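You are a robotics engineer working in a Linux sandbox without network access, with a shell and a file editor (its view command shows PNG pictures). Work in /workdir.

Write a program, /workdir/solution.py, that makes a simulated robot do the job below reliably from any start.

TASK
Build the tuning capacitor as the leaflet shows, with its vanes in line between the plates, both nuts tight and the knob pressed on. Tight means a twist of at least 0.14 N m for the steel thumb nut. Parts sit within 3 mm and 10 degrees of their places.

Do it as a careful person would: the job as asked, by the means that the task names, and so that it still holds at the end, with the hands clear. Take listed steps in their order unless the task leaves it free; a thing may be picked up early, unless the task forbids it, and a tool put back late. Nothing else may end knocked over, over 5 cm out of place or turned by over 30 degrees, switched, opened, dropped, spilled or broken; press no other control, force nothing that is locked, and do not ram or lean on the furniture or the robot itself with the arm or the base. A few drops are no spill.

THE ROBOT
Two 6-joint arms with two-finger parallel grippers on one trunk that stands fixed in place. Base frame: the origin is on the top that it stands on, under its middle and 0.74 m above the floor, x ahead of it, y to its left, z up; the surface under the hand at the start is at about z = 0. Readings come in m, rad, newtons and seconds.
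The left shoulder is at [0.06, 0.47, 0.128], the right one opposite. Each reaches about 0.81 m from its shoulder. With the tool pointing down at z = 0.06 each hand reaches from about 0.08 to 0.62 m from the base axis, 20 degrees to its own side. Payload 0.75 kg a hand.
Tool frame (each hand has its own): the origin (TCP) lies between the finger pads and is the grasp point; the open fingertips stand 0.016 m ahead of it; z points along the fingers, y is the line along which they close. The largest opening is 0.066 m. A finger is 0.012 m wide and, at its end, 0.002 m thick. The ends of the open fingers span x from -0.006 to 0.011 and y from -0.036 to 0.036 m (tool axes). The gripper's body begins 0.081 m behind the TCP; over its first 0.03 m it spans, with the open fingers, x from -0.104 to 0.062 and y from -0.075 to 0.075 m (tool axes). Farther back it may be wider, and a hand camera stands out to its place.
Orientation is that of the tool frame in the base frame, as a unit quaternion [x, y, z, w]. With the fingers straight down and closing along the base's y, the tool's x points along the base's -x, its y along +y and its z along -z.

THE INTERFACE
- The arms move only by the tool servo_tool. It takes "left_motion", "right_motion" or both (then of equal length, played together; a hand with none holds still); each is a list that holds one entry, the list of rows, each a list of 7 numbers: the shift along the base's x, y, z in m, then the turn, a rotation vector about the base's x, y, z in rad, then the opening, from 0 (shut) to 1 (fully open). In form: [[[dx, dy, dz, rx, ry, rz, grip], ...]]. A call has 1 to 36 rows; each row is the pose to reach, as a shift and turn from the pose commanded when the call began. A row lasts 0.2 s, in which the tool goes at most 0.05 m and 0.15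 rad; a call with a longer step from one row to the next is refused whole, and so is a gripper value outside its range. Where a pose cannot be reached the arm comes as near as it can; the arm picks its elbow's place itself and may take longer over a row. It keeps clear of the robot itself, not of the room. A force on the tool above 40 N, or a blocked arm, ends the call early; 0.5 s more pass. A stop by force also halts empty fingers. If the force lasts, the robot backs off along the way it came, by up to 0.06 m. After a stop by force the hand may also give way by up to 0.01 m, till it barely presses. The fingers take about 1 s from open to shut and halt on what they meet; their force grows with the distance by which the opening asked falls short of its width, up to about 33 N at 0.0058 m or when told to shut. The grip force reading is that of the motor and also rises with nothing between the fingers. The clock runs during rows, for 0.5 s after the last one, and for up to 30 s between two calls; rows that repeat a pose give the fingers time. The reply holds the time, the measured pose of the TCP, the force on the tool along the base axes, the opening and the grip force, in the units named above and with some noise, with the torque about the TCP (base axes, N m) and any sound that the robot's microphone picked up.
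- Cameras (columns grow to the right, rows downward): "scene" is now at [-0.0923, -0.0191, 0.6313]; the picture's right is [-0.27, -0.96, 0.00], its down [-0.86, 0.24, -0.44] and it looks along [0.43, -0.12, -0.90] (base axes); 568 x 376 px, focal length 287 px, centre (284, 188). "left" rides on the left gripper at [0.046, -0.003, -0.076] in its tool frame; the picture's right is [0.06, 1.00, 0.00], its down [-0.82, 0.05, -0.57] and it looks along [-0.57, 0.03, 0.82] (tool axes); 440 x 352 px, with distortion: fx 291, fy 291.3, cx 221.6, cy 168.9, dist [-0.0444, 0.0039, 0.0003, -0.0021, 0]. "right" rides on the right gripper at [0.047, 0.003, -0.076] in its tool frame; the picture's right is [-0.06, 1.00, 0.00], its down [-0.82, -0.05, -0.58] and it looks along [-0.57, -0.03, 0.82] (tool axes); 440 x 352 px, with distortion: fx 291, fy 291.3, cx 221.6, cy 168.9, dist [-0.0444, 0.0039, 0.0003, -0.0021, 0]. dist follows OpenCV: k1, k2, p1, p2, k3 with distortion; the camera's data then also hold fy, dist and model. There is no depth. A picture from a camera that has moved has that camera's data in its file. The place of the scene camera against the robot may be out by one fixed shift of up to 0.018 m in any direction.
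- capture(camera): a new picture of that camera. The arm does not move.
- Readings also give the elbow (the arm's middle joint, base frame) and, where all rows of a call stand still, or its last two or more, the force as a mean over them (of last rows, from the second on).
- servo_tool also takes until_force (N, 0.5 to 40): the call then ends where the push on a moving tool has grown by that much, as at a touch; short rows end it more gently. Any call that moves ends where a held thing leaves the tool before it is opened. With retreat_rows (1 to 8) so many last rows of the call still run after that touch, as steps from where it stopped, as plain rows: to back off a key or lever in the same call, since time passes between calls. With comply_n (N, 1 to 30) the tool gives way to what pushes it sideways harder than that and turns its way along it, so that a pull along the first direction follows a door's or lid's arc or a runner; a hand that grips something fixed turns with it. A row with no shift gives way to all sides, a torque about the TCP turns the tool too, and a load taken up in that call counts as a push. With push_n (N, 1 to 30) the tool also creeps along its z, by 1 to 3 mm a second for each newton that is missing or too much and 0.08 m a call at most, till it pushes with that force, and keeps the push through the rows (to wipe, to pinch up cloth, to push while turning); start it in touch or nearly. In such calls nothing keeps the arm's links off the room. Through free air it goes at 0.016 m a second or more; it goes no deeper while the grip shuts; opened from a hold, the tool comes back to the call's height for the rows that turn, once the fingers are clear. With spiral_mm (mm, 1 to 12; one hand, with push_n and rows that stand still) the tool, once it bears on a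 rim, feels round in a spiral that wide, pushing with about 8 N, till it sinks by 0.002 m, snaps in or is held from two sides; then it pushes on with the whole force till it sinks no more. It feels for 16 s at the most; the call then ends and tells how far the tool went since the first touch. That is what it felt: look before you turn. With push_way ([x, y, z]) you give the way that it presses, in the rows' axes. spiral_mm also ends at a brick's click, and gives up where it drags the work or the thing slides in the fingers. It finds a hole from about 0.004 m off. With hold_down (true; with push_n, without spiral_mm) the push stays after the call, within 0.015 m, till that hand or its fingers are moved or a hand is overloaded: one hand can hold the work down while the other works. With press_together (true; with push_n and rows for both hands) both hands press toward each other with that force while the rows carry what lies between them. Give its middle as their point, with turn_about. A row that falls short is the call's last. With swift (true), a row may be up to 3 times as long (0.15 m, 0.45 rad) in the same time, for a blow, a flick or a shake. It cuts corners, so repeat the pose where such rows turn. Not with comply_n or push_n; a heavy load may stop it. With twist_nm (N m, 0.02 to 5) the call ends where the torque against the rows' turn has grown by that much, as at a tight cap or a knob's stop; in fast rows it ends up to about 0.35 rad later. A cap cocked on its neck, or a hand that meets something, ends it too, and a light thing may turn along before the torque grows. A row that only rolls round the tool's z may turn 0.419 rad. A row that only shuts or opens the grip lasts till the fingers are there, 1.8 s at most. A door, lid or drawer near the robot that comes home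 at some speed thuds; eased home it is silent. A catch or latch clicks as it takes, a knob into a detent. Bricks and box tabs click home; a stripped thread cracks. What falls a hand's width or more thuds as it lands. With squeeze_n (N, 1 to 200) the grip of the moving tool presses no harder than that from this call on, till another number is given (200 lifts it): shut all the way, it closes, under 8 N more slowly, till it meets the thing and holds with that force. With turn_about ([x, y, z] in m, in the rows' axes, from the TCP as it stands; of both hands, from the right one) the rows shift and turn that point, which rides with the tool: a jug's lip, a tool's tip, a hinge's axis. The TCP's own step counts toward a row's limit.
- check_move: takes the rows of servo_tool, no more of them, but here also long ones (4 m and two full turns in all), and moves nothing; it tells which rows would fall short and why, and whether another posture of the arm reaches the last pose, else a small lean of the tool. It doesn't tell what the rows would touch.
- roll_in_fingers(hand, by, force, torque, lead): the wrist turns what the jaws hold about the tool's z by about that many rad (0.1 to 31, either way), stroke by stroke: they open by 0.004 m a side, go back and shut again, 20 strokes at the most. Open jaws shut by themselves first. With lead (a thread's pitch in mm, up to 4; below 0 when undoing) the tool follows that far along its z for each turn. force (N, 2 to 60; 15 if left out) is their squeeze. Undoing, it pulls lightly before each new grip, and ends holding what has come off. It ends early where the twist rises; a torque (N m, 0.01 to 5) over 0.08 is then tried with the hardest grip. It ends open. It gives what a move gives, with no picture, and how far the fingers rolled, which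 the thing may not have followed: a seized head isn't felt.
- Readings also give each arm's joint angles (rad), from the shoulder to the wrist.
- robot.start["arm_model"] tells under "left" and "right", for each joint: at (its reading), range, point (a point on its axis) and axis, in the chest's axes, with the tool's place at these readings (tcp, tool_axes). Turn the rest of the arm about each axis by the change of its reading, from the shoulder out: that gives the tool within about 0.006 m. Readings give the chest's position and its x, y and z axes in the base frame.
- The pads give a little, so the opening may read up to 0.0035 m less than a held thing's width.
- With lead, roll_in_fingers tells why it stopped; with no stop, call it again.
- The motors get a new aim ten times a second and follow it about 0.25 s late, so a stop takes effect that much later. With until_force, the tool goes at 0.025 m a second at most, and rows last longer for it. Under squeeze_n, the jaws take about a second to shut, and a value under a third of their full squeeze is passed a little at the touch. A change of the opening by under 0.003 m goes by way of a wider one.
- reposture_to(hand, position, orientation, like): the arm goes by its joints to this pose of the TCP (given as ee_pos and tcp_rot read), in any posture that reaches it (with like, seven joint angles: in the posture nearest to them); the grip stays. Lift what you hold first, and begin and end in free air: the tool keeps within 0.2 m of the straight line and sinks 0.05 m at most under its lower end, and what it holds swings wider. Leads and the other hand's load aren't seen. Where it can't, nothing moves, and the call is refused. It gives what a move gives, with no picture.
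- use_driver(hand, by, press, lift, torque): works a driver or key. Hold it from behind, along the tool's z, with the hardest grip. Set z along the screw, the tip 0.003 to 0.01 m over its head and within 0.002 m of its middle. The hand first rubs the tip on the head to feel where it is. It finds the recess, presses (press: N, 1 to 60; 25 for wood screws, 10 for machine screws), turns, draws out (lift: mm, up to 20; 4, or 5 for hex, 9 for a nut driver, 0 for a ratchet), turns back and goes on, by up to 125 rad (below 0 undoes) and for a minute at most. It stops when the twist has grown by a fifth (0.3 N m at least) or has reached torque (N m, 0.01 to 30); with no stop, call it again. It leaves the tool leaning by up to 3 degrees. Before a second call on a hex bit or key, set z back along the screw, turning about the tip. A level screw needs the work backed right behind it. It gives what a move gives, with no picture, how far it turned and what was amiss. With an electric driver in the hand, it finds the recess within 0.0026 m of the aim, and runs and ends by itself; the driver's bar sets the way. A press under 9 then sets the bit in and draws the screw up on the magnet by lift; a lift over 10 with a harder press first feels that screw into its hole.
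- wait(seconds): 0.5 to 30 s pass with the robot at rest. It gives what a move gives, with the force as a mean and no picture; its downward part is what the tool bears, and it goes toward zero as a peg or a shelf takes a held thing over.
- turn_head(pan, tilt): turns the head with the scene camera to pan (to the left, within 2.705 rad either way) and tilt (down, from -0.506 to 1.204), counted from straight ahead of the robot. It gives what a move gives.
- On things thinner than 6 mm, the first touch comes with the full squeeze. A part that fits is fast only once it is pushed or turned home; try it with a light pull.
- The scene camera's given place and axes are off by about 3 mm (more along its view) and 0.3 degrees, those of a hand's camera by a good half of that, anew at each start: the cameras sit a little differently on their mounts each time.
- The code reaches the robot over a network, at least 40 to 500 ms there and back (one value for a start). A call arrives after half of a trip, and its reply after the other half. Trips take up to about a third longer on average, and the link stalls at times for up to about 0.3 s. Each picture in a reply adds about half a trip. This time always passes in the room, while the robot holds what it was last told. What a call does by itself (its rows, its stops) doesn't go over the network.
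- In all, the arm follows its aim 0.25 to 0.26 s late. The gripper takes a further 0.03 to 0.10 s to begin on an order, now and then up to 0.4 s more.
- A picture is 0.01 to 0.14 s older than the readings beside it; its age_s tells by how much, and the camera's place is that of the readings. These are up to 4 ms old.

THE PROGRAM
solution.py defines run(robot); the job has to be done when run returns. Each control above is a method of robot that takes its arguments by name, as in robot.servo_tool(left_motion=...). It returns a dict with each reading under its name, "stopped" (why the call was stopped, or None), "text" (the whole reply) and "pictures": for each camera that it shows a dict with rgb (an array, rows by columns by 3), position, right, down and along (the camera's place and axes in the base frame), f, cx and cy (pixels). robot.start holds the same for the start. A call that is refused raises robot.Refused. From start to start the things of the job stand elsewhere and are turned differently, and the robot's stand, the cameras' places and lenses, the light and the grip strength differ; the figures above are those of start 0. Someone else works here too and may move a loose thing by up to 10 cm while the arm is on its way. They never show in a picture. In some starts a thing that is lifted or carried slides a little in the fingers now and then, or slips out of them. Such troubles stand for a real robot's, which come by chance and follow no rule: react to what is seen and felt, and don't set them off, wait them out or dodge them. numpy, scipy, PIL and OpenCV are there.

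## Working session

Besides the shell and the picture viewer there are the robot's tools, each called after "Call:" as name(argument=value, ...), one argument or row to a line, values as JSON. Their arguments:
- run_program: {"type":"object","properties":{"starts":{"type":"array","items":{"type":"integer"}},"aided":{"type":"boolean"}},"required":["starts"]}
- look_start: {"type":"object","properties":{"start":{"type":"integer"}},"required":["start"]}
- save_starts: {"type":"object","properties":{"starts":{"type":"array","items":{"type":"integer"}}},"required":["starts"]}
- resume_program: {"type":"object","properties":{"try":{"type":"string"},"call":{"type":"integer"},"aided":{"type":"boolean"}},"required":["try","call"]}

Start 0 reads:
t: 0.0
left_ee_pos: [0.3512, 0.0486, 0.224]
left_tcp_rot: [0.0, 1.0, 0.006, -0.003]
left_wrist_force: [-1.9, 2.9, -2.4]
left_torque: [-0.07, -0.03, -0.01]
left_grip_width: 0.0659
left_gripper_force: 0.0
left_joint angles: [0.967, 0.656, 0.0, 0.593, 0.0, 1.906, 0.965]
left_elbow: [0.1887, 0.2802, 0.3296]
right_ee_pos: [0.2864, -0.2087, 0.3228]
right_tcp_rot: [-0.001, 1.0, -0.004, -0.004]
right_wrist_force: [-0.7, -0.1, 0.2]
right_torque: [0.0, -0.03, 0.0]
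right_grip_width: 0.0659
right_gripper_force: 0.0
right_joint angles: [0.857, 0.012, 0.0, 1.236, 0.0, 1.904, 0.855]
right_elbow: [0.1047, -0.4225, 0.4289]
chest position: [-0.0001, 0.0, 0.1281]
chest axes: [[1.0, 0.0004, 0.0], [-0.0004, 1.0, 0.0], [0.0, 0.0, 1.0]]
head pan, tilt: [-0.274, 1.112]
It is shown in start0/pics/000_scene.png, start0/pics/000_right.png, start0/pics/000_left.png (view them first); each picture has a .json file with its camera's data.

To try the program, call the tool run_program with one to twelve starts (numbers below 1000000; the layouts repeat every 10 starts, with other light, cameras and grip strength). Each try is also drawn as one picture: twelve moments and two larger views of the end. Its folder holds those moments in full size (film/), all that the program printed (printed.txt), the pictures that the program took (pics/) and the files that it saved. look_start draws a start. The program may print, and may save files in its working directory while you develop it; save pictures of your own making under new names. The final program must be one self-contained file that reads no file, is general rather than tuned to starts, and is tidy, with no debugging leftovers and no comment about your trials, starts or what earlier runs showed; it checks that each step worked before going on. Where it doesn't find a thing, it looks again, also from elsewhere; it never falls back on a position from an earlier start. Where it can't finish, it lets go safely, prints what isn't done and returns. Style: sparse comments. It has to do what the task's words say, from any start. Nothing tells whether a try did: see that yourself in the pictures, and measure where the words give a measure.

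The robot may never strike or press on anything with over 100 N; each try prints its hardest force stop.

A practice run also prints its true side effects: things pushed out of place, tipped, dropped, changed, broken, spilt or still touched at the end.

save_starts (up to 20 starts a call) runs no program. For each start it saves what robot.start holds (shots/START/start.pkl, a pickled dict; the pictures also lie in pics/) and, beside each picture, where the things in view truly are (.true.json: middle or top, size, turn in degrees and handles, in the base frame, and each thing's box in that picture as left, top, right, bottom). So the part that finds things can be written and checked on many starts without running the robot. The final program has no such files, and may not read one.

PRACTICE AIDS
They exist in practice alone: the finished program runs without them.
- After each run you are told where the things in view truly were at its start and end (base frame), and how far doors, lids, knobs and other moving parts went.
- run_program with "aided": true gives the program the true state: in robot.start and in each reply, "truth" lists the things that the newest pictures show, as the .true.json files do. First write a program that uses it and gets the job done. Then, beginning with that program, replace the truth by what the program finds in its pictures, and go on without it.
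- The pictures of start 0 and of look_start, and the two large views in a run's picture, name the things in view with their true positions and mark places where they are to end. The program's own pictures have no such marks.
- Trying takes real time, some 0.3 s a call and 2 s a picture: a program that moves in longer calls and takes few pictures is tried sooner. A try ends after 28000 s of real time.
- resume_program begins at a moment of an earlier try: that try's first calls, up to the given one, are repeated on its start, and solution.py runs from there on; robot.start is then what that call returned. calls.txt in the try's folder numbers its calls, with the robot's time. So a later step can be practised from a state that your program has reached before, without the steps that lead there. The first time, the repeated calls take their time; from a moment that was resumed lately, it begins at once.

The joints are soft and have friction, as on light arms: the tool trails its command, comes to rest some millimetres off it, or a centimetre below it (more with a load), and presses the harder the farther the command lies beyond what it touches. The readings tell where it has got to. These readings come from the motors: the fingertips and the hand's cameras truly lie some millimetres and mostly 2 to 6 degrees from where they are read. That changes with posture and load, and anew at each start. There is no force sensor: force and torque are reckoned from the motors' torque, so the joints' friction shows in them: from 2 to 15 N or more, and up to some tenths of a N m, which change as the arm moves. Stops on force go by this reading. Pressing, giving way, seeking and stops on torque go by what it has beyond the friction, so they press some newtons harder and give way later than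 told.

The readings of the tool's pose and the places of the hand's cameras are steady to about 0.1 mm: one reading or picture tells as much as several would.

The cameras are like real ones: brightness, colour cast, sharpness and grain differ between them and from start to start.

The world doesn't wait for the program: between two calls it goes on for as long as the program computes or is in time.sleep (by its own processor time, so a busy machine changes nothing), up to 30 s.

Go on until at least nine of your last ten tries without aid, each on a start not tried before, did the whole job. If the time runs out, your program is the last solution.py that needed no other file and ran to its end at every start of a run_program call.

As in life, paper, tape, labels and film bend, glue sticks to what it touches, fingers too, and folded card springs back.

```bash
cd /workdir; ls -laR . | head -50; cat start0/pics/*.json; nproc; free -g; python3 -V
```

```text
.:
total 16
drwxr-xr-x  4 agent agent 4096 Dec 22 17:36 .
drwxr-xr-x 22 root  root  4096 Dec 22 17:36 ..
drwxr-xr-x  2 agent agent 4096 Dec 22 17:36 pics
drwxr-xr-x  3 agent agent 4096 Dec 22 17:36 start0

./pics:
total 8
drwxr-xr-x 2 agent agent 4096 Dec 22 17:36 .
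drwxr-xr-x 4 agent agent 4096 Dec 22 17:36 ..

./start0:
total 12
drwxr-xr-x 3 agent agent 4096 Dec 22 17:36 .
drwxr-xr-x 4 agent agent 4096 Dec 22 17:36 ..
drwxr-xr-x 2 agent agent 4096 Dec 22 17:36 pics

./start0/pics:
total 740
drwxr-xr-x 2 agent agent   4096 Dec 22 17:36 .
drwxr-xr-x 3 agent agent   4096 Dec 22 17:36 ..
-rw-r--r-- 1 agent agent    277 Jan  1  1970 000_left.json
-rw-r--r-- 1 agent agent 200677 Jan  1  1970 000_left.png
-rw-r--r-- 1 agent agent    279 Jan  1  1970 000_right.json
-rw-r--r-- 1 agent agent 185186 Jan  1  1970 000_right.png
-rw-r--r-- 1 agent agent    201 Jan  1  1970 000_scene.json
-rw-r--r-- 1 agent agent 345432 Jan  1  1970 000_scene.png
{"position": [0.3053, 0.0444, 0.2999], "right": [-0.0604, 0.9981, 0.0122], "down": [0.8207, 0.0426, 0.5698], "along": [0.5682, 0.0444, -0.8218], "f": 291.0, "cx": 221.6, "cy": 168.9, "fy": 291.3, "dist": [-0.0444, 0.0039, 0.0003, -0.0021, 0], "model": "radial", "age_s": 0.036}{"position": [0.2402, -0.2049, 0.3989], "right": [0.057, 0.9983, -0.0094], "down": [0.8205, -0.0415, 0.5702], "along": [0.5688, -0.0403, -0.8215], "f": 291.0, "cx": 221.6, "cy": 168.9, "fy": 291.3, "dist": [-0.0444, 0.0039, 0.0003, -0.0021, 0], "model": "radial", "age_s": 0.043}{"position": [-0.0923, -0.0191, 0.6313], "right": [-0.2709, -0.9626, 0.0], "down": [-0.8626, 0.2428, -0.4438], "along": [0.4272, -0.1202, -0.8961], "f": 287.0, "cx": 284.0, "cy": 188.0, "age_s": 0.033}2
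               total        used        free      shared  buff/cache   available
Mem:               3           0           3           0           0           3
Swap:              0           0           0
Python 3.13.15
```

View /workdir/start0/pics/000_scene.png

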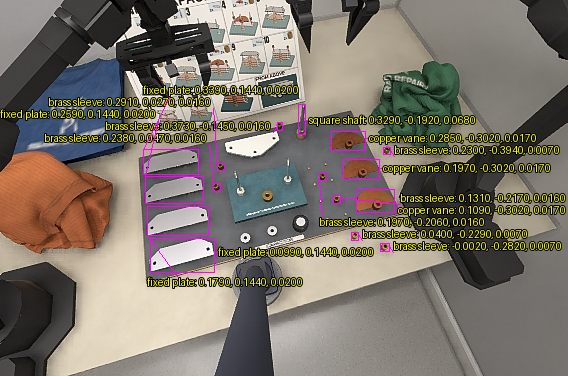

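View /workdir/start0/pics/000_right.png

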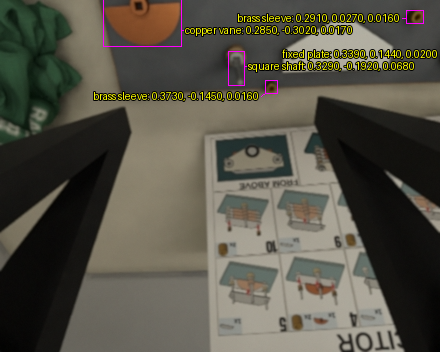

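View /workdir/start0/pics/000_left.png

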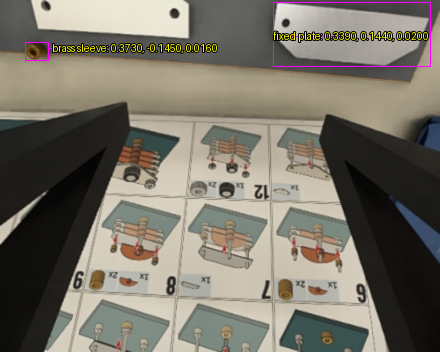

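Call:
save_starts(
  starts=[0,1,2,3,4,5,6,7,8,9,10,11,12,13,14,15,16,17,18,19],
)

```text
shots/0: start.pkl, pics/000_scene.true.json, pics/000_right.true.json, pics/000_left.true.json
shots/1: start.pkl, pics/000_scene.true.json, pics/000_right.true.json, pics/000_left.true.json
shots/2: start.pkl, pics/000_scene.true.json, pics/000_right.true.json, pics/000_left.true.json
shots/3: start.pkl, pics/000_scene.true.json, pics/000_right.true.json, pics/000_left.true.json
shots/4: start.pkl, pics/000_scene.true.json, pics/000_right.true.json, pics/000_left.true.json
shots/5: start.pkl, pics/000_scene.true.json, pics/000_right.true.json, pics/000_left.true.json
shots/6: start.pkl, pics/000_scene.true.json, pics/000_right.true.json, pics/000_left.true.json
shots/7: start.pkl, pics/000_scene.true.json, pics/000_right.true.json, pics/000_left.true.json
shots/8: start.pkl, pics/000_scene.true.json, pics/000_right.true.json, pics/000_left.true.json
shots/9: start.pkl, pics/000_scene.true.json, pics/000_right.true.json, pics/000_left.true.json
shots/10: start.pkl, pics/000_scene.true.json, pics/000_right.true.json, pics/000_left.true.json
shots/11: start.pkl, pics/000_scene.true.json, pics/000_right.true.json, pics/000_left.true.json
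shots/12: start.pkl, pics/000_scene.true.json, pics/000_right.true.json, pics/000_left.true.json
shots/13: start.pkl, pics/000_scene.true.json, pics/000_right.true.json, pics/000_left.true.json
shots/14: start.pkl, pics/000_scene.true.json, pics/000_right.true.json, pics/000_left.true.json
shots/15: start.pkl, pics/000_scene.true.json, pics/000_right.true.json, pics/000_left.true.json
shots/16: start.pkl, pics/000_scene.true.json, pics/000_right.true.json, pics/000_left.true.json
shots/17: start.pkl, pics/000_scene.true.json, pics/000_right.true.json, pics/000_left.true.json
shots/18: start.pkl, pics/000_scene.true.json, pics/000_right.true.json, pics/000_left.true.json
shots/19: start.pkl, pics/000_scene.true.json, pics/000_right.true.json, pics/000_left.true.json
```

Call:
look_start(
  start=1,
)

```text
t: 0.0
left_ee_pos: [0.2902, 0.0093, 0.2234]
left_tcp_rot: [0.0, 1.0, 0.007, -0.004]
left_wrist_force: [-0.9, 3.4, -2.6]
left_torque: [-0.03, -0.05, 0.01]
left_grip_width: 0.0659
left_gripper_force: 0.1
left_joint angles: [1.108, 0.682, 0.0, 0.55, 0.0, 1.925, 1.107]
left_elbow: [0.1665, 0.2583, 0.3218]
right_ee_pos: [0.4143, -0.3575, 0.2597]
right_tcp_rot: [-0.002, 1.0, -0.003, -0.005]
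right_wrist_force: [1.0, 0.6, -0.2]
right_torque: [-0.02, -0.03, -0.02]
right_grip_width: 0.0658
right_gripper_force: 0.1
right_joint angles: [0.309, 0.056, 0.0, 1.398, -0.002, 1.7, 0.305]
right_elbow: [0.1342, -0.449, 0.4243]
chest position: [0.0001, 0.0001, 0.1278]
chest axes: [[1.0, 0.0004, 0.0], [-0.0004, 1.0, 0.0], [0.0, 0.0, 1.0]]
head pan, tilt: [-0.162, 1.035]
pictures: runs/002_start1/pics/000_scene.png, runs/002_start1/pics/000_right.png, runs/002_start1/pics/000_left.png
```

```bash
cd /workdir; ls -R shots/0 runs; cat shots/0/pics/000_scene.true.json; echo; python3 -c "
import pickle
d=pickle.load(open('shots/0/start.pkl','rb'))
for k,v in d.items():
    if k!='pictures': print(k,':',v)
for k,v in d['pictures'].items(): print(k,{a:(b if a!='rgb' else b.shape) for a,b in v.items()})
"; pip list 2>/dev/null
```

```text
runs:
002_start1

runs/002_start1:
pics

runs/002_start1/pics:
000_left.json
000_left.png
000_right.json
000_right.png
000_scene.json
000_scene.png

shots/0:
pics
start.pkl

shots/0/pics:
000_left.json
000_left.png
000_left.true.json
000_right.json
000_right.png
000_right.true.json
000_scene.json
000_scene.png
000_scene.true.json
{"time_s": 0.0, "things": [{"name": "square shaft", "centre": [0.329, -0.192, 0.068], "size": [0.017, 0.017, 0.118], "yaw": -90.0, "tilt": 0, "foot_top_z": [0.009, 0.127], "box": [298, 104, 305, 134]}, {"name": "fixed plate", "centre": [0.099, 0.144, 0.02], "size": [0.132, 0.043, 0.002], "yaw": -90.0, "tilt": 0, "foot_top_z": [0.019, 0.021], "box": [150, 238, 214, 272]}, {"name": "brass sleeve", "centre": [0.373, -0.145, 0.016], "size": [0.014, 0.014, 0.014], "yaw": 88.0, "tilt": 0, "foot_top_z": [0.009, 0.023], "box": [277, 122, 282, 130]}, {"name": "brass sleeve", "centre": [0.197, -0.206, 0.016], "size": [0.014, 0.014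, 0.014], "yaw": 6.0, "tilt": 0, "foot_top_z": [0.009, 0.023], "box": [319, 173, 326, 180]}, {"name": "fixed plate", "centre": [0.179, 0.144, 0.02], "size": [0.132, 0.043, 0.002], "yaw": -90.0, "tilt": 0, "foot_top_z": [0.019, 0.021], "box": [147, 206, 208, 235]}, {"name": "brass sleeve", "centre": [0.238, 0.047, 0.016], "size": [0.014, 0.014, 0.014], "yaw": -110.0, "tilt": 0, "foot_top_z": [0.009, 0.023], "box": [213, 183, 220, 191]}, {"name": "brass sleeve", "centre": [0.04, -0.229, 0.007], "size": [0.014, 0.014, 0.014], "yaw": -177.0, "tilt": 0, "foot_top_z": [0.0, 0.014], "box": [351, 232, 358, 240]}, {"name": "fixed plate", "centre": [0.259, 0.144, 0.02], "size": [0.132, 0.043, 0.002], "yaw": -90.0, "tilt": 0, "foot_top_z": [0.019, 0.021], "box": [145, 176, 203, 203]}, {"name": "brass sleeve", "centre": [0.291, 0.027, 0.016], "size": [0.014, 0.014, 0.014], "yaw": 149.0, "tilt": 0, "foot_top_z": [0.009, 0.023], "box": [217, 163, 224, 170]}, {"name": "brass sleeve", "centre": [0.131, -0.217, 0.016], "size": [0.014, 0.014, 0.014], "yaw": -119.0, "tilt": 0, "foot_top_z": [0.009, 0.023], "box": [333, 195, 340, 203]}, {"name": "fixed plate", "centre": [0.339, 0.144, 0.02], "size": [0.132, 0.043, 0.002], "yaw": -90.0, "tilt": 0, "foot_top_z": [0.019, 0.021], "box": [143, 149, 198, 174]}, {"name": "brass sleeve", "centre": [0.23, -0.394, 0.007], "size": [0.014, 0.014, 0.014], "yaw": -46.0, "tilt": 0, "foot_top_z": [0.0, 0.014], "box": [383, 147, 390, 154]}, {"name": "brass sleeve", "centre": [-0.002, -0.282, 0.007], "size": [0.014, 0.014, 0.014], "yaw": -113.0, "tilt": 0, "foot_top_z": [0.0, 0.014], "box": [380, 243, 389, 251]}, {"name": "copper vane", "centre": [0.109, -0.302, 0.017], "size": [0.091, 0.056, 0.016], "yaw": -90.0, "tilt": 0, "foot_top_z": [0.009, 0.025], "box":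 [356, 189, 394, 212]}, {"name": "copper vane", "centre": [0.197, -0.302, 0.017], "size": [0.091, 0.056, 0.016], "yaw": -90.0, "tilt": 0, "foot_top_z": [0.009, 0.025], "box": [343, 159, 379, 179]}, {"name": "copper vane", "centre": [0.285, -0.302, 0.017], "size": [0.091, 0.056, 0.016], "yaw": -90.0, "tilt": 0, "foot_top_z": [0.009, 0.025], "box": [331, 131, 365, 150]}]}
stopped : None
text : t: 0.0
left_ee_pos: [0.3512, 0.0486, 0.224]
left_tcp_rot: [0.0, 1.0, 0.006, -0.003]
left_wrist_force: [-1.9, 2.9, -2.4]
left_torque: [-0.07, -0.03, -0.01]
left_grip_width: 0.0659
left_gripper_force: 0.0
left_joint angles: [0.967, 0.656, 0.0, 0.593, 0.0, 1.906, 0.965]
left_elbow: [0.1887, 0.2802, 0.3296]
right_ee_pos: [0.2864, -0.2087, 0.3228]
right_tcp_rot: [-0.001, 1.0, -0.004, -0.004]
right_wrist_force: [-0.7, -0.1, 0.2]
right_torque: [0.0, -0.03, 0.0]
right_grip_width: 0.0659
right_gripper_force: 0.0
right_joint angles: [0.857, 0.012, 0.0, 1.236, 0.0, 1.904, 0.855]
right_elbow: [0.1047, -0.4225, 0.4289]
chest position: [-0.0001, 0.0, 0.1281]
chest axes: [[1.0, 0.0004, 0.0], [-0.0004, 1.0, 0.0], [0.0, 0.0, 1.0]]
head pan, tilt: [-0.274, 1.112]
t : 0.0
left_ee_pos : [0.3512, 0.0486, 0.224]
left_tcp_rot : [0.0, 1.0, 0.006, -0.003]
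left_wrist_force : [-1.9, 2.9, -2.4]
left_torque : [-0.07, -0.03, -0.01]
left_grip_width : 0.0659
left_gripper_force : 0.0
left_joint angles : [0.967, 0.656, 0.0, 0.593, 0.0, 1.906, 0.965]
left_elbow : [0.1887, 0.2802, 0.3296]
right_ee_pos : [0.2864, -0.2087, 0.3228]
right_tcp_rot : [-0.001, 1.0, -0.004, -0.004]
right_wrist_force : [-0.7, -0.1, 0.2]
right_torque : [0.0, -0.03, 0.0]
right_grip_width : 0.0659
right_gripper_force : 0.0
right_joint angles : [0.857, 0.012, 0.0, 1.236, 0.0, 1.904, 0.855]
right_elbow : [0.1047, -0.4225, 0.4289]
chest position : [-0.0001, 0.0, 0.1281]
chest axes : [[1.0, 0.0004, 0.0], [-0.0004, 1.0, 0.0], [0.0, 0.0, 1.0]]
head pan, tilt : [-0.274, 1.112]
arm_model : {'left': {'at': [0.96639, 0.65677, 0.0, 0.59376, -0.00052, 1.90555, 0.96534], 'range': [[-3.05433, 3.05433], [-1.81514, 1.22173], [0.0, 0.0], [0.03491, 3.10669], [-3.05433, 3.05433], [-1.8326, 2.19911], [-3.05433, 3.05433]], 'point': [[0.06, 0.47, -0.048], [0.06, 0.47, 0.0], [0.06, 0.47, 0.0], [0.1909, 0.2805, 0.2012], [0.2988, 0.1243, 0.2642], [0.3527, 0.0462, 0.2957], [0.3519, 0.0474, 0.1909]], 'axis': [[0.0, 0.0, -1.0], [0.8228, 0.5683, 0.0], [0.0, 0.0, 0.0], [0.8228, 0.5683, 0.0], [-0.5394, 0.781, -0.3147], [0.8228, 0.5684, 0.0004], [0.0079, -0.0122, 0.9999]], 'slides': [False, False, False, False, False, False, False], 'tcp': [0.3512, 0.0486, 0.0959], 'tool_axes': [[-1.0, 0.0001, 0.0071], [0.0002, 0.9999, 0.0122], [-0.0071, 0.0122, -0.9999]]}, 'right': {'at': [0.85731, 0.01257, 0.0, 1.23534, -0.00017, 1.90485, 0.85434], 'range': [[-3.05433, 3.05433], [-1.81514, 1.22173], [0.0, 0.0], [0.03491, 3.10669], [-3.05433, 3.05433], [-1.8326, 2.19911], [-3.05433, 3.05433]], 'point': [[0.06, -0.47, -0.048], [0.06, -0.47, 0.0], [0.06, -0.47, 0.0], [0.1014, -0.4221, 0.2993], [0.2256, -0.2787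, 0.3627], [0.2877, -0.207, 0.3944], [0.2869, -0.2079, 0.2897]], 'axis': [[0.0, 0.0, 1.0], [-0.756, 0.6545, 0.0], [0.0, 0.0, 0.0], [-0.756, 0.6545, 0.0], [0.6207, 0.717, 0.3173], [-0.756, 0.6546, -0.0001], [-0.0073, -0.0086, -0.9999]], 'slides': [False, False, False, False, False, False, False], 'tcp': [0.2863, -0.2088, 0.1947], 'tool_axes': [[-1.0, -0.002, 0.0065], [-0.0021, 1.0, -0.0086], [-0.0065, -0.0086, -0.9999]]}}
scene {'position': array([-0.0923, -0.0191,  0.6313]), 'right': array([-0.2709, -0.9626,  0.    ]), 'down': array([-0.8626,  0.2428, -0.4438]), 'along': array([ 0.4272, -0.1202, -0.8961]), 'f': 287.0, 'cx': 284.0, 'cy': 188.0, 'age_s': 0.033, 'rgb': (376, 568, 3)}
right {'position': array([ 0.2402, -0.2049,  0.3989]), 'right': array([ 0.057 ,  0.9983, -0.0094]), 'down': array([ 0.8205, -0.0415,  0.5702]), 'along': array([ 0.5688, -0.0403, -0.8215]), 'f': 291.0, 'cx': 221.6, 'cy': 168.9, 'fy': 291.3, 'dist': array([-0.0444,  0.0039,  0.0003, -0.0021,  0.    ]), 'model': 'radial', 'age_s': 0.043, 'rgb': (352, 440, 3)}
left {'position': array([0.3053, 0.0444, 0.2999]), 'right': array([-0.0604,  0.9981,  0.0122]), 'down': array([0.8207, 0.0426, 0.5698]), 'along': array([ 0.5682,  0.0444, -0.8218]), 'f': 291.0, 'cx': 221.6, 'cy': 168.9, 'fy': 291.3, 'dist': array([-0.0444,  0.0039,  0.0003, -0.0021,  0.    ]), 'model': 'radial', 'age_s': 0.036, 'rgb': (352, 440, 3)}
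```

View /workdir/runs/002_start1/pics/000_scene.png

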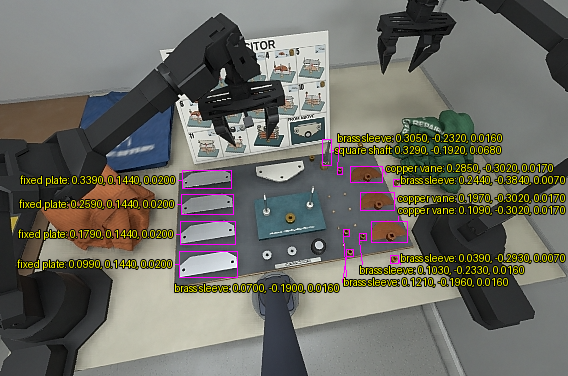

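```bash
cd /workdir; python3 -c "
import json,pickle,numpy as np,cv2
for s in range(20):
    seen={}
    for c in ['scene','left','right']:
        for t in json.load(open(f'shots/{s}/pics/000_{c}.true.json'))['things']:
            seen[(t['name'],tuple(t['centre']))]=t
    d=pickle.load(open(f'shots/{s}/start.pkl','rb'))
    print('START',s,d['left_ee_pos'],d['right_ee_pos'],d['head pan, tilt'],d['pictures']['scene']['position'],d['pictures']['scene']['f'],d['pictures']['left']['f'])
    if s<11:
      for k in sorted(seen): 
        t=seen[k]; print('   ',k,t['size'],t['yaw'],t['tilt'])
ims=[pickle.load(open(f'shots/{s}/start.pkl','rb'))['pictures']['scene']['rgb'] for s in range(12)]
m=np.vstack([np.hstack(ims[i*3:i*3+3]) for i in range(4)])
cv2.imwrite('/tmp/m.png',m[:,:,::-1])
im=ims[1]
cv2.imwrite('/tmp/a.png',cv2.resize(im[20:300,150:430,::-1],None,fx=4,fy=4,interpolation=cv2.INTER_CUBIC))
"; python3 -c "import cv2,scipy,numpy,PIL;print(cv2.__version__,scipy.__version__,numpy.__version__)"; python3 -c "import matplotlib" ; python3 -c "import mujoco"; which gcc g++
```

```text
START 0 [0.3512, 0.0486, 0.224] [0.2864, -0.2087, 0.3228] [-0.274, 1.112] [-0.0923 -0.0191  0.6313] 287.0 291.0
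    ('brass sleeve', (-0.002, -0.282, 0.007)) [0.014, 0.014, 0.014] -113.0 0
    ('brass sleeve', (0.04, -0.229, 0.007)) [0.014, 0.014, 0.014] -177.0 0
    ('brass sleeve', (0.131, -0.217, 0.016)) [0.014, 0.014, 0.014] -119.0 0
    ('brass sleeve', (0.197, -0.206, 0.016)) [0.014, 0.014, 0.014] 6.0 0
    ('brass sleeve', (0.23, -0.394, 0.007)) [0.014, 0.014, 0.014] -46.0 0
    ('brass sleeve', (0.238, 0.047, 0.016)) [0.014, 0.014, 0.014] -110.0 0
    ('brass sleeve', (0.291, 0.027, 0.016)) [0.014, 0.014, 0.014] 149.0 0
    ('brass sleeve', (0.373, -0.145, 0.016)) [0.014, 0.014, 0.014] 88.0 0
    ('copper vane', (0.109, -0.302, 0.017)) [0.091, 0.056, 0.016] -90.0 0
    ('copper vane', (0.197, -0.302, 0.017)) [0.091, 0.056, 0.016] -90.0 0
    ('copper vane', (0.285, -0.302, 0.017)) [0.091, 0.056, 0.016] -90.0 0
    ('fixed plate', (0.099, 0.144, 0.02)) [0.132, 0.043, 0.002] -90.0 0
    ('fixed plate', (0.179, 0.144, 0.02)) [0.132, 0.043, 0.002] -90.0 0
    ('fixed plate', (0.259, 0.144, 0.02)) [0.132, 0.043, 0.002] -90.0 0
    ('fixed plate', (0.339, 0.144, 0.02)) [0.132, 0.043, 0.002] -90.0 0
    ('square shaft', (0.329, -0.192, 0.068)) [0.017, 0.017, 0.118] -90.0 0
START 1 [0.2902, 0.0093, 0.2234] [0.4143, -0.3575, 0.2597] [-0.162, 1.035] [-0.0845 -0.0125  0.6368] 258.6 291.0
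    ('brass sleeve', (0.039, -0.293, 0.007)) [0.014, 0.014, 0.014] 155.0 0
    ('brass sleeve', (0.07, -0.19, 0.016)) [0.014, 0.014, 0.014] -59.0 0
    ('brass sleeve', (0.103, -0.233, 0.016)) [0.014, 0.014, 0.014] 119.0 0
    ('brass sleeve', (0.121, -0.196, 0.016)) [0.014, 0.014, 0.014] -170.0 0
    ('brass sleeve', (0.244, -0.384, 0.007)) [0.014, 0.014, 0.014] 177.0 0
    ('brass sleeve', (0.305, -0.232, 0.016)) [0.014, 0.014, 0.014] -112.0 0
    ('brass sleeve', (0.36, -0.163, 0.016)) [0.014, 0.014, 0.014] 39.0 0
    ('brass sleeve', (0.394, -0.326, 0.006)) [0.014, 0.014, 0.014] -83.0 90
    ('copper vane', (0.109, -0.302, 0.017)) [0.091, 0.056, 0.016] -90.0 0
    ('copper vane', (0.197, -0.302, 0.017)) [0.091, 0.056, 0.016] -90.0 0
    ('copper vane', (0.285, -0.302, 0.017)) [0.091, 0.056, 0.016] -90.0 0
    ('fixed plate', (0.099, 0.144, 0.02)) [0.132, 0.043, 0.002] -90.0 0
    ('fixed plate', (0.179, 0.144, 0.02)) [0.132, 0.043, 0.002] -90.0 0
    ('fixed plate', (0.259, 0.144, 0.02)) [0.132, 0.043, 0.002] -90.0 0
    ('fixed plate', (0.339, 0.144, 0.02)) [0.132, 0.043, 0.002] -90.0 0
    ('square shaft', (0.329, -0.192, 0.068)) [0.017, 0.017, 0.118] -90.0 0
START 2 [0.3966, 0.4704, 0.294] [0.3668, -0.473, 0.2993] [-0.421, 1.201] [-0.103  -0.0256  0.6254] 226.5 291.0
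    ('brass sleeve', (0.351, -0.331, 0.016)) [0.014, 0.014, 0.014] 120.0 0
    ('copper vane', (0.109, -0.302, 0.017)) [0.091, 0.056, 0.016] -90.0 0
    ('copper vane', (0.197, -0.302, 0.017)) [0.091, 0.056, 0.016] -90.0 0
    ('copper vane', (0.285, -0.302, 0.017)) [0.091, 0.056, 0.016] -90.0 0
    ('fixed plate', (0.099, 0.144, 0.02)) [0.132, 0.043, 0.002] -90.0 0
    ('fixed plate', (0.179, 0.144, 0.02)) [0.132, 0.043, 0.002] -90.0 0
    ('fixed plate', (0.259, 0.144, 0.02)) [0.132, 0.043, 0.002] -90.0 0
    ('fixed plate', (0.339, 0.144, 0.02)) [0.132, 0.043, 0.002] -90.0 0
    ('folded blue t-shirt', (0.582, 0.387, 0.029)) [0.286, 0.372, 0.02] -89.0 0
4.12.0 1.16.1 2.3.5Traceback (most recent call last):
  File "<string>", line 12, in <module>
    t=seen[k]; print('   ',k,t['size'],t['yaw'],t['tilt'])
                             ~^^^^^^^^
KeyError: 'size'
Traceback (most recent call last):
  File "<string>", line 1, in <module>
    import matplotlib
ModuleNotFoundError: No module named 'matplotlib'
which: no gcc in (/usr/local/sbin:/usr/local/bin:/usr/sbin:/usr/bin:/sbin:/bin)
which: no g++ in (/usr/local/sbin:/usr/local/bin:/usr/sbin:/usr/bin:/sbin:/bin)
```

View /tmp/m.png

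```text
The path /tmp/m.png does not exist. Please provide a valid path.
```

View /tmp/a.png

```text
The path /tmp/a.png does not exist. Please provide a valid path.
```

```bash
cd /workdir; python3 -c "
import json,pickle,numpy as np,cv2
for s in range(20):
    seen={}
    for c in ['scene','left','right']:
        for t in json.load(open(f'shots/{s}/pics/000_{c}.true.json'))['things']:
            seen[(t['name'],tuple(t.get('centre',t.get('top',[]))))]=t
    d=pickle.load(open(f'shots/{s}/start.pkl','rb'))
    print('START',s,d['left_ee_pos'],d['right_ee_pos'],d['head pan, tilt'],d['pictures']['scene']['position'],d['pictures']['scene']['f'],d['pictures']['left']['f'])
    if s<13 and s>1:
      print('   ','; '.join(f'{k[0][-6:]}{k[1]}'+('T' if seen[k].get('tilt') else '') for k in sorted(seen) if 'sleeve' in k[0] or ('vane' not in k[0] and 'fixed' not in k[0]) or k[1] in [] ), set(k[1][1] for k in seen if 'vane' in k[0] or 'fixed' in k[0]))
ims=[pickle.load(open(f'shots/{s}/start.pkl','rb'))['pictures']['scene']['rgb'] for s in range(12)]
m=np.vstack([np.hstack(ims[i*3:i*3+3]) for i in range(4)])
cv2.imwrite('/tmp/m.png',m[:,:,::-1])
im=ims[1]
cv2.imwrite('/tmp/a.png',cv2.resize(im[20:300,150:430,::-1],None,fx=4,fy=4,interpolation=cv2.INTER_CUBIC))
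"
```

```text
START 0 [0.3512, 0.0486, 0.224] [0.2864, -0.2087, 0.3228] [-0.274, 1.112] [-0.0923 -0.0191  0.6313] 287.0 291.0
START 1 [0.2902, 0.0093, 0.2234] [0.4143, -0.3575, 0.2597] [-0.162, 1.035] [-0.0845 -0.0125  0.6368] 258.6 291.0
START 2 [0.3966, 0.4704, 0.294] [0.3668, -0.473, 0.2993] [-0.421, 1.201] [-0.103  -0.0256  0.6254] 226.5 291.0
    sleeve(0.351, -0.331, 0.016); -shirt(0.582, 0.387, 0.029); -shirt(0.329, -0.518, 0.042); -shirt(0.278, 0.398, 0.051);  shaft(0.329, -0.192, 0.068); mb nut(0.09, -0.042, 0.016); mb nut(0.095, 0.006, 0.016); g knob(0.095, -0.119, 0.021);  plate(0.322, -0.064, 0.022) {0.144, -0.302}
START 3 [0.3953, 0.4698, 0.2046] [0.2869, -0.305, 0.3393] [-0.33, 1.201] [-0.1009 -0.0203  0.6254] 281.0 291.0
    sleeve(-0.031, 0.1, 0.007); sleeve(0.016, -0.182, 0.007); sleeve(0.108, -0.211, 0.016); sleeve(0.171, 0.042, 0.016); sleeve(0.237, -0.384, 0.007); sleeve(0.325, -0.221, 0.016); sleeve(0.372, -0.155, 0.016); sleeve(0.378, -0.249, 0.016);  shaft(0.329, -0.192, 0.068) {0.144, -0.302}
START 4 [0.2903, 0.0063, 0.2247] [0.2925, -0.3561, 0.3463] [-0.367, 1.016] [-0.087  -0.028   0.6384] 247.3 291.0
    sleeve(-0.02, -0.124, 0.007); sleeve(0.028, -0.304, 0.007); sleeve(0.04, -0.247, 0.007); sleeve(0.049, -0.219, 0.007)T; sleeve(0.341, -0.255, 0.016); sleeve(0.357, -0.341, 0.016); sleeve(0.396, -0.307, 0.007);  shaft(0.329, -0.192, 0.068);  plate(0.322, -0.064, 0.022) {0.144, -0.302}
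START 5 [0.3966, 0.47, 0.2955] [0.3481, -0.4322, 0.2988] [-0.269, 1.201] [-0.0998 -0.0166  0.6254] 222.1 291.0
    sleeve(0.388, -0.327, 0.007); -shirt(0.582, 0.387, 0.029); -shirt(0.329, -0.518, 0.042); -shirt(0.278, 0.398, 0.051);  shaft(0.329, -0.192, 0.068); mb nut(0.095, -0.054, 0.016); mb nut(0.095, 0.006, 0.016); g knob(0.103, -0.127, 0.021);  plate(0.322, -0.064, 0.022) {0.144, -0.302}
START 6 [0.3957, 0.4699, 0.2044] [0.2632, -0.3251, 0.347] [-0.195, 1.044] [-0.0855 -0.0148  0.6362] 246.7 291.0
    sleeve(0.047, -0.142, 0.007); sleeve(0.094, 0.044, 0.016); sleeve(0.155, -0.195, 0.016); sleeve(0.277, -0.216, 0.016); sleeve(0.339, -0.315, 0.016); sleeve(0.362, -0.167, 0.016); sleeve(0.376, -0.321, 0.016); sleeve(0.4, -0.238, 0.007)T;  shaft(0.329, -0.192, 0.068) {0.144, -0.302}
START 7 [0.2898, 0.0154, 0.2241] [0.3043, -0.2876, 0.2896] [-0.11, 1.0] [-0.0811 -0.0087  0.6397] 265.8 291.0
    sleeve(0.042, -0.101, 0.007); sleeve(0.125, -0.233, 0.016); sleeve(0.231, -0.443, 0.007); sleeve(0.237, -0.196, 0.016); sleeve(0.274, -0.173, 0.016); sleeve(0.314, 0.026, 0.016); sleeve(0.336, -0.281, 0.016); sleeve(0.396, -0.036, 0.006)T;  shaft(0.329, -0.192, 0.068) {0.144, -0.302}
START 8 [0.3508, 0.0519, 0.224] [0.3614, -0.2102, 0.2263] [-0.342, 1.201] [-0.1012 -0.0209  0.6254] 218.3 291.0
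    sleeve(0.319, -0.226, 0.016); r foot(0.191, -0.064, 0.067); eaflet(0.505, -0.091, 0.133);  board(0.219, -0.064, 0.016);  shaft(0.329, -0.192, 0.068); mb nut(0.095, -0.054, 0.016); mb nut(0.095, 0.006, 0.016); g knob(0.095, -0.119, 0.021);  plate(0.322, -0.064, 0.022) {0.144, -0.28, -0.302}
START 9 [0.3955, 0.4698, 0.2043] [0.2918, -0.3562, 0.3409] [-0.464, 1.201] [-0.1042 -0.0279  0.6254] 228.0 291.0
    sleeve(0.303, -0.234, 0.016); sleeve(0.367, -0.313, 0.016); sleeve(0.371, -0.263, 0.016); -shirt(0.278, 0.398, 0.051);  shaft(0.329, -0.192, 0.068); mb nut(0.095, -0.054, 0.016); mb nut(0.095, 0.006, 0.016); g knob(0.095, -0.119, 0.021);  plate(0.322, -0.064, 0.022) {0.144, -0.302}
START 10 [0.2894, 0.0175, 0.2236] [0.3651, -0.2928, 0.2672] [-0.168, 1.121] [-0.0915 -0.0116  0.6307] 265.0 291.0
    sleeve(-0.002, -0.282, 0.007); sleeve(0.04, -0.229, 0.007); sleeve(0.131, -0.217, 0.016); sleeve(0.197, -0.206, 0.016); sleeve(0.23, -0.394, 0.007); sleeve(0.238, 0.047, 0.016); sleeve(0.291, 0.027, 0.016); sleeve(0.373, -0.145, 0.016);  shaft(0.329, -0.192, 0.068) {0.144, -0.302}
START 11 [0.3503, 0.0533, 0.2237] [0.2838, -0.2125, 0.2885] [-0.087, 1.101] [-0.0891 -0.0062  0.632 ] 285.6 291.0
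    sleeve(0.039, -0.293, 0.007); sleeve(0.07, -0.19, 0.016); sleeve(0.103, -0.233, 0.016); sleeve(0.121, -0.196, 0.016); sleeve(0.244, -0.384, 0.007); sleeve(0.305, -0.232, 0.016); sleeve(0.36, -0.163, 0.016); sleeve(0.394, -0.326, 0.006)T;  shaft(0.329, -0.192, 0.068) {0.144, -0.302}
START 12 [0.3957, 0.4708, 0.2046] [0.2873, -0.304, 0.3309] [-0.127, 1.14] [-0.0927 -0.0086  0.6294] 247.4 291.0
    sleeve(-0.037, -0.294, 0.007); sleeve(-0.018, -0.205, 0.007); sleeve(0.025, -0.252, 0.007); sleeve(0.044, -0.208, 0.007); sleeve(0.045, -0.287, 0.007); sleeve(0.087, -0.167, 0.016); sleeve(0.351, -0.331, 0.016);  shaft(0.329, -0.192, 0.068);  plate(0.322, -0.064, 0.022) {0.144, -0.302}
START 13 [0.3509, 0.0488, 0.2242] [0.3961, -0.4359, 0.2862] [-0.079, 1.166] [-0.0948 -0.0051  0.6275] 255.7 291.0
START 14 [0.29, 0.0101, 0.2248] [0.3337, -0.3686, 0.3342] [-0.117, 1.07] [-0.0867 -0.0087  0.6343] 274.9 291.0
START 15 [0.3966, 0.4699, 0.2769] [0.3421, -0.4139, 0.2801] [0.124, 1.201] [-0.098   0.0077  0.6254] 218.8 291.0
START 16 [0.2891, 0.0248, 0.2245] [0.3144, -0.383, 0.2707] [-0.389, 1.11] [-0.0949 -0.0268  0.6314] 293.8 291.0
START 17 [0.2902, -0.0032, 0.2241] [0.4067, -0.4045, 0.2801] [-0.353, 1.114] [-0.0942 -0.0243  0.6312] 274.1 291.0
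START 18 [0.3524, 0.0392, 0.2241] [0.331, -0.2558, 0.2749] [0.089, 1.154] [-0.0937  0.0059  0.6284] 251.4 291.0
START 19 [0.3964, 0.4696, 0.2745] [0.3637, -0.4306, 0.2792] [0.133, 1.056] [-0.0858  0.0099  0.6353] 222.5 291.0
```

View /tmp/m.png

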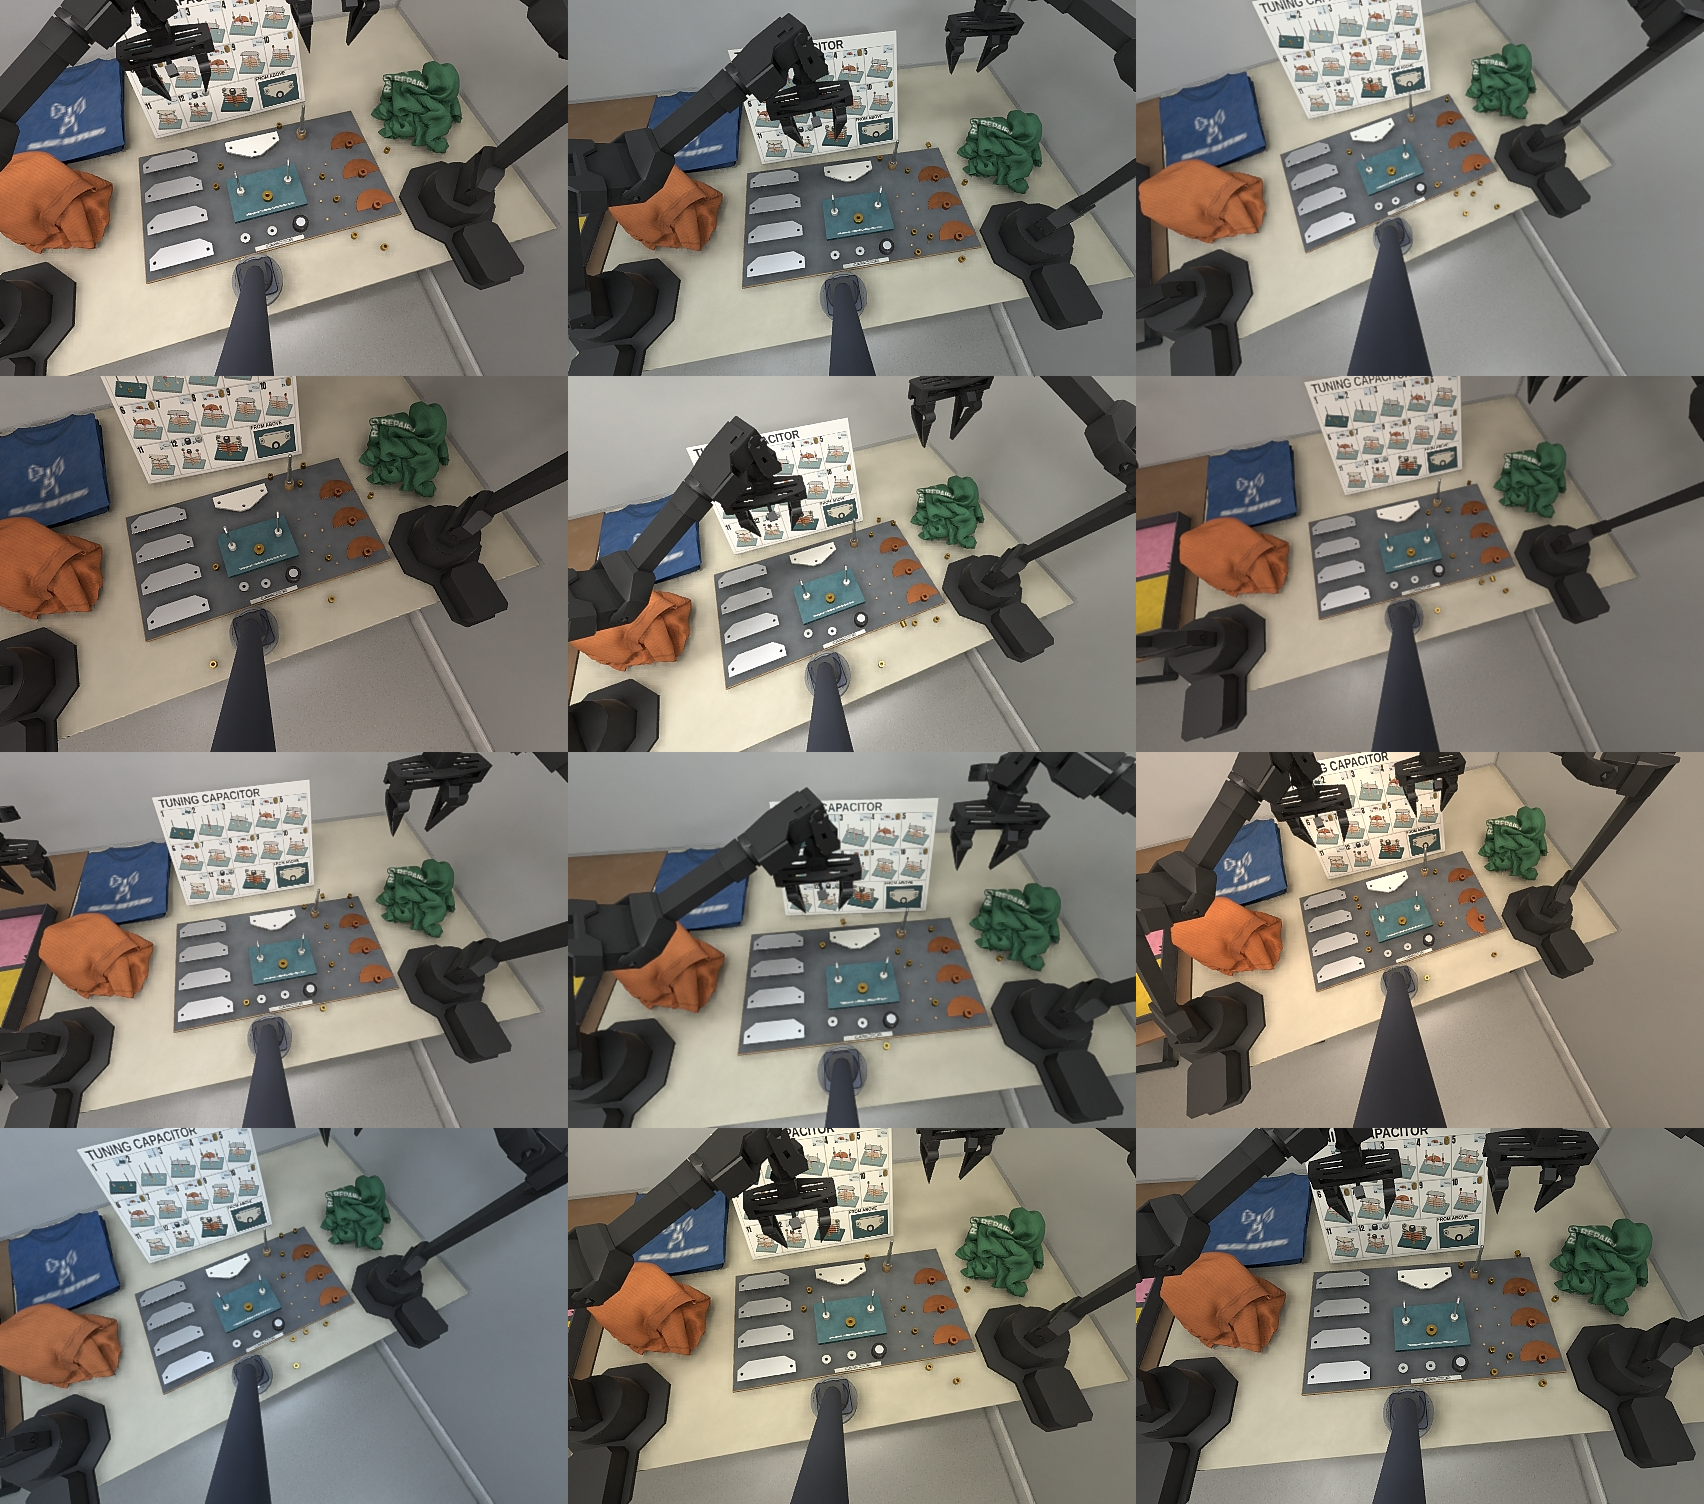

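View /tmp/a.png

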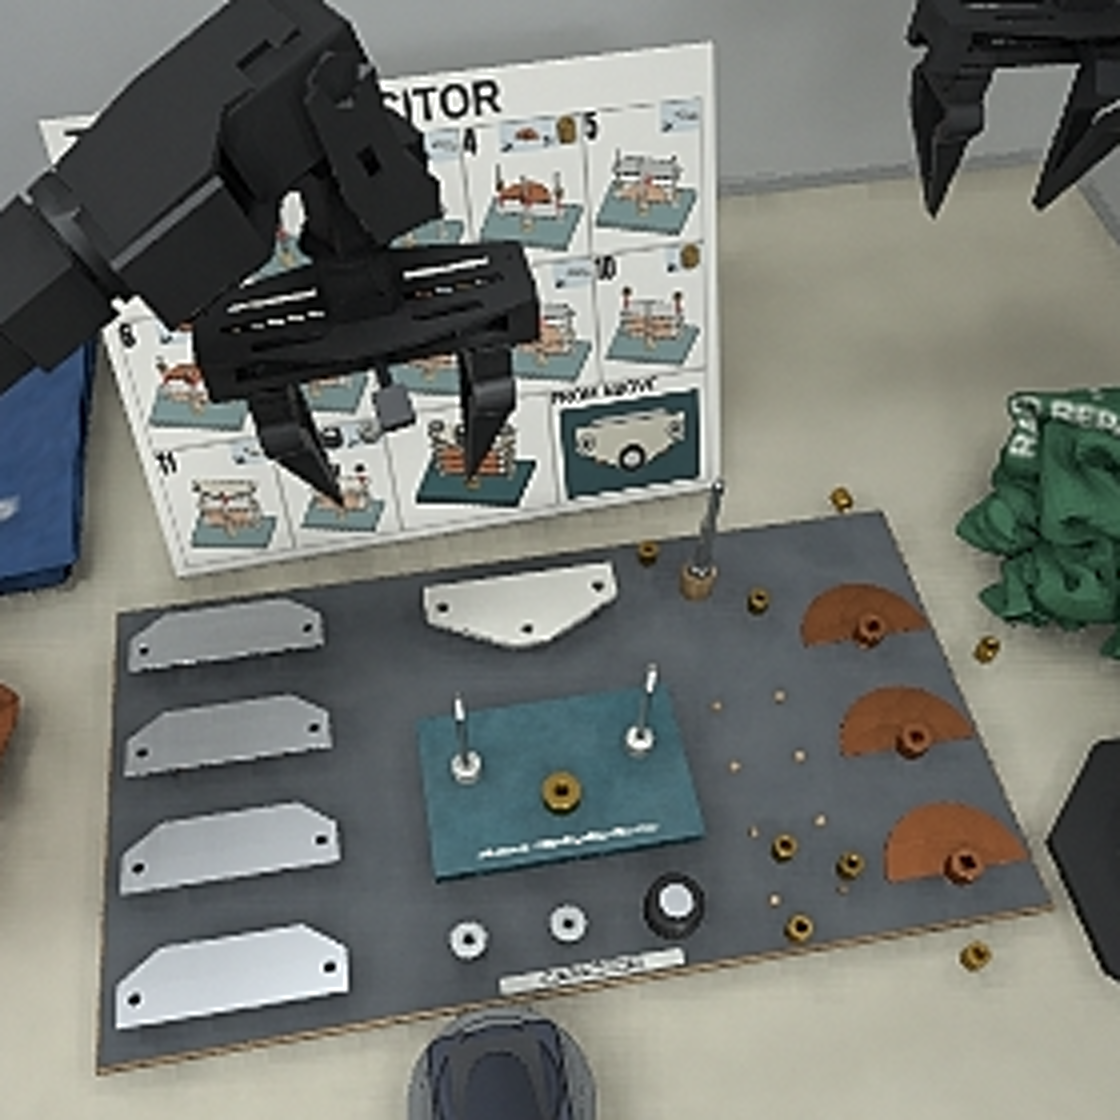

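```bash
cd /workdir; python3 -c "
import json
seen={}
for s in range(20):
    for c in ['scene','left','right']:
        for t in json.load(open(f'shots/{s}/pics/000_{c}.true.json'))['things']:
            if 'sleeve' in t['name'] and not t.get('tilt'): continue
            t.pop('box'); k=json.dumps(t); seen.setdefault(k,set()).add(s)
for k in sorted(seen): print(k, sorted(seen[k]) if len(seen[k])<8 else '')
"
```

```text
Traceback (most recent call last):
  File "<string>", line 8, in <module>
    t.pop('box'); k=json.dumps(t); seen.setdefault(k,set()).add(s)
    ~~~~~^^^^^^^
KeyError: 'box'
```

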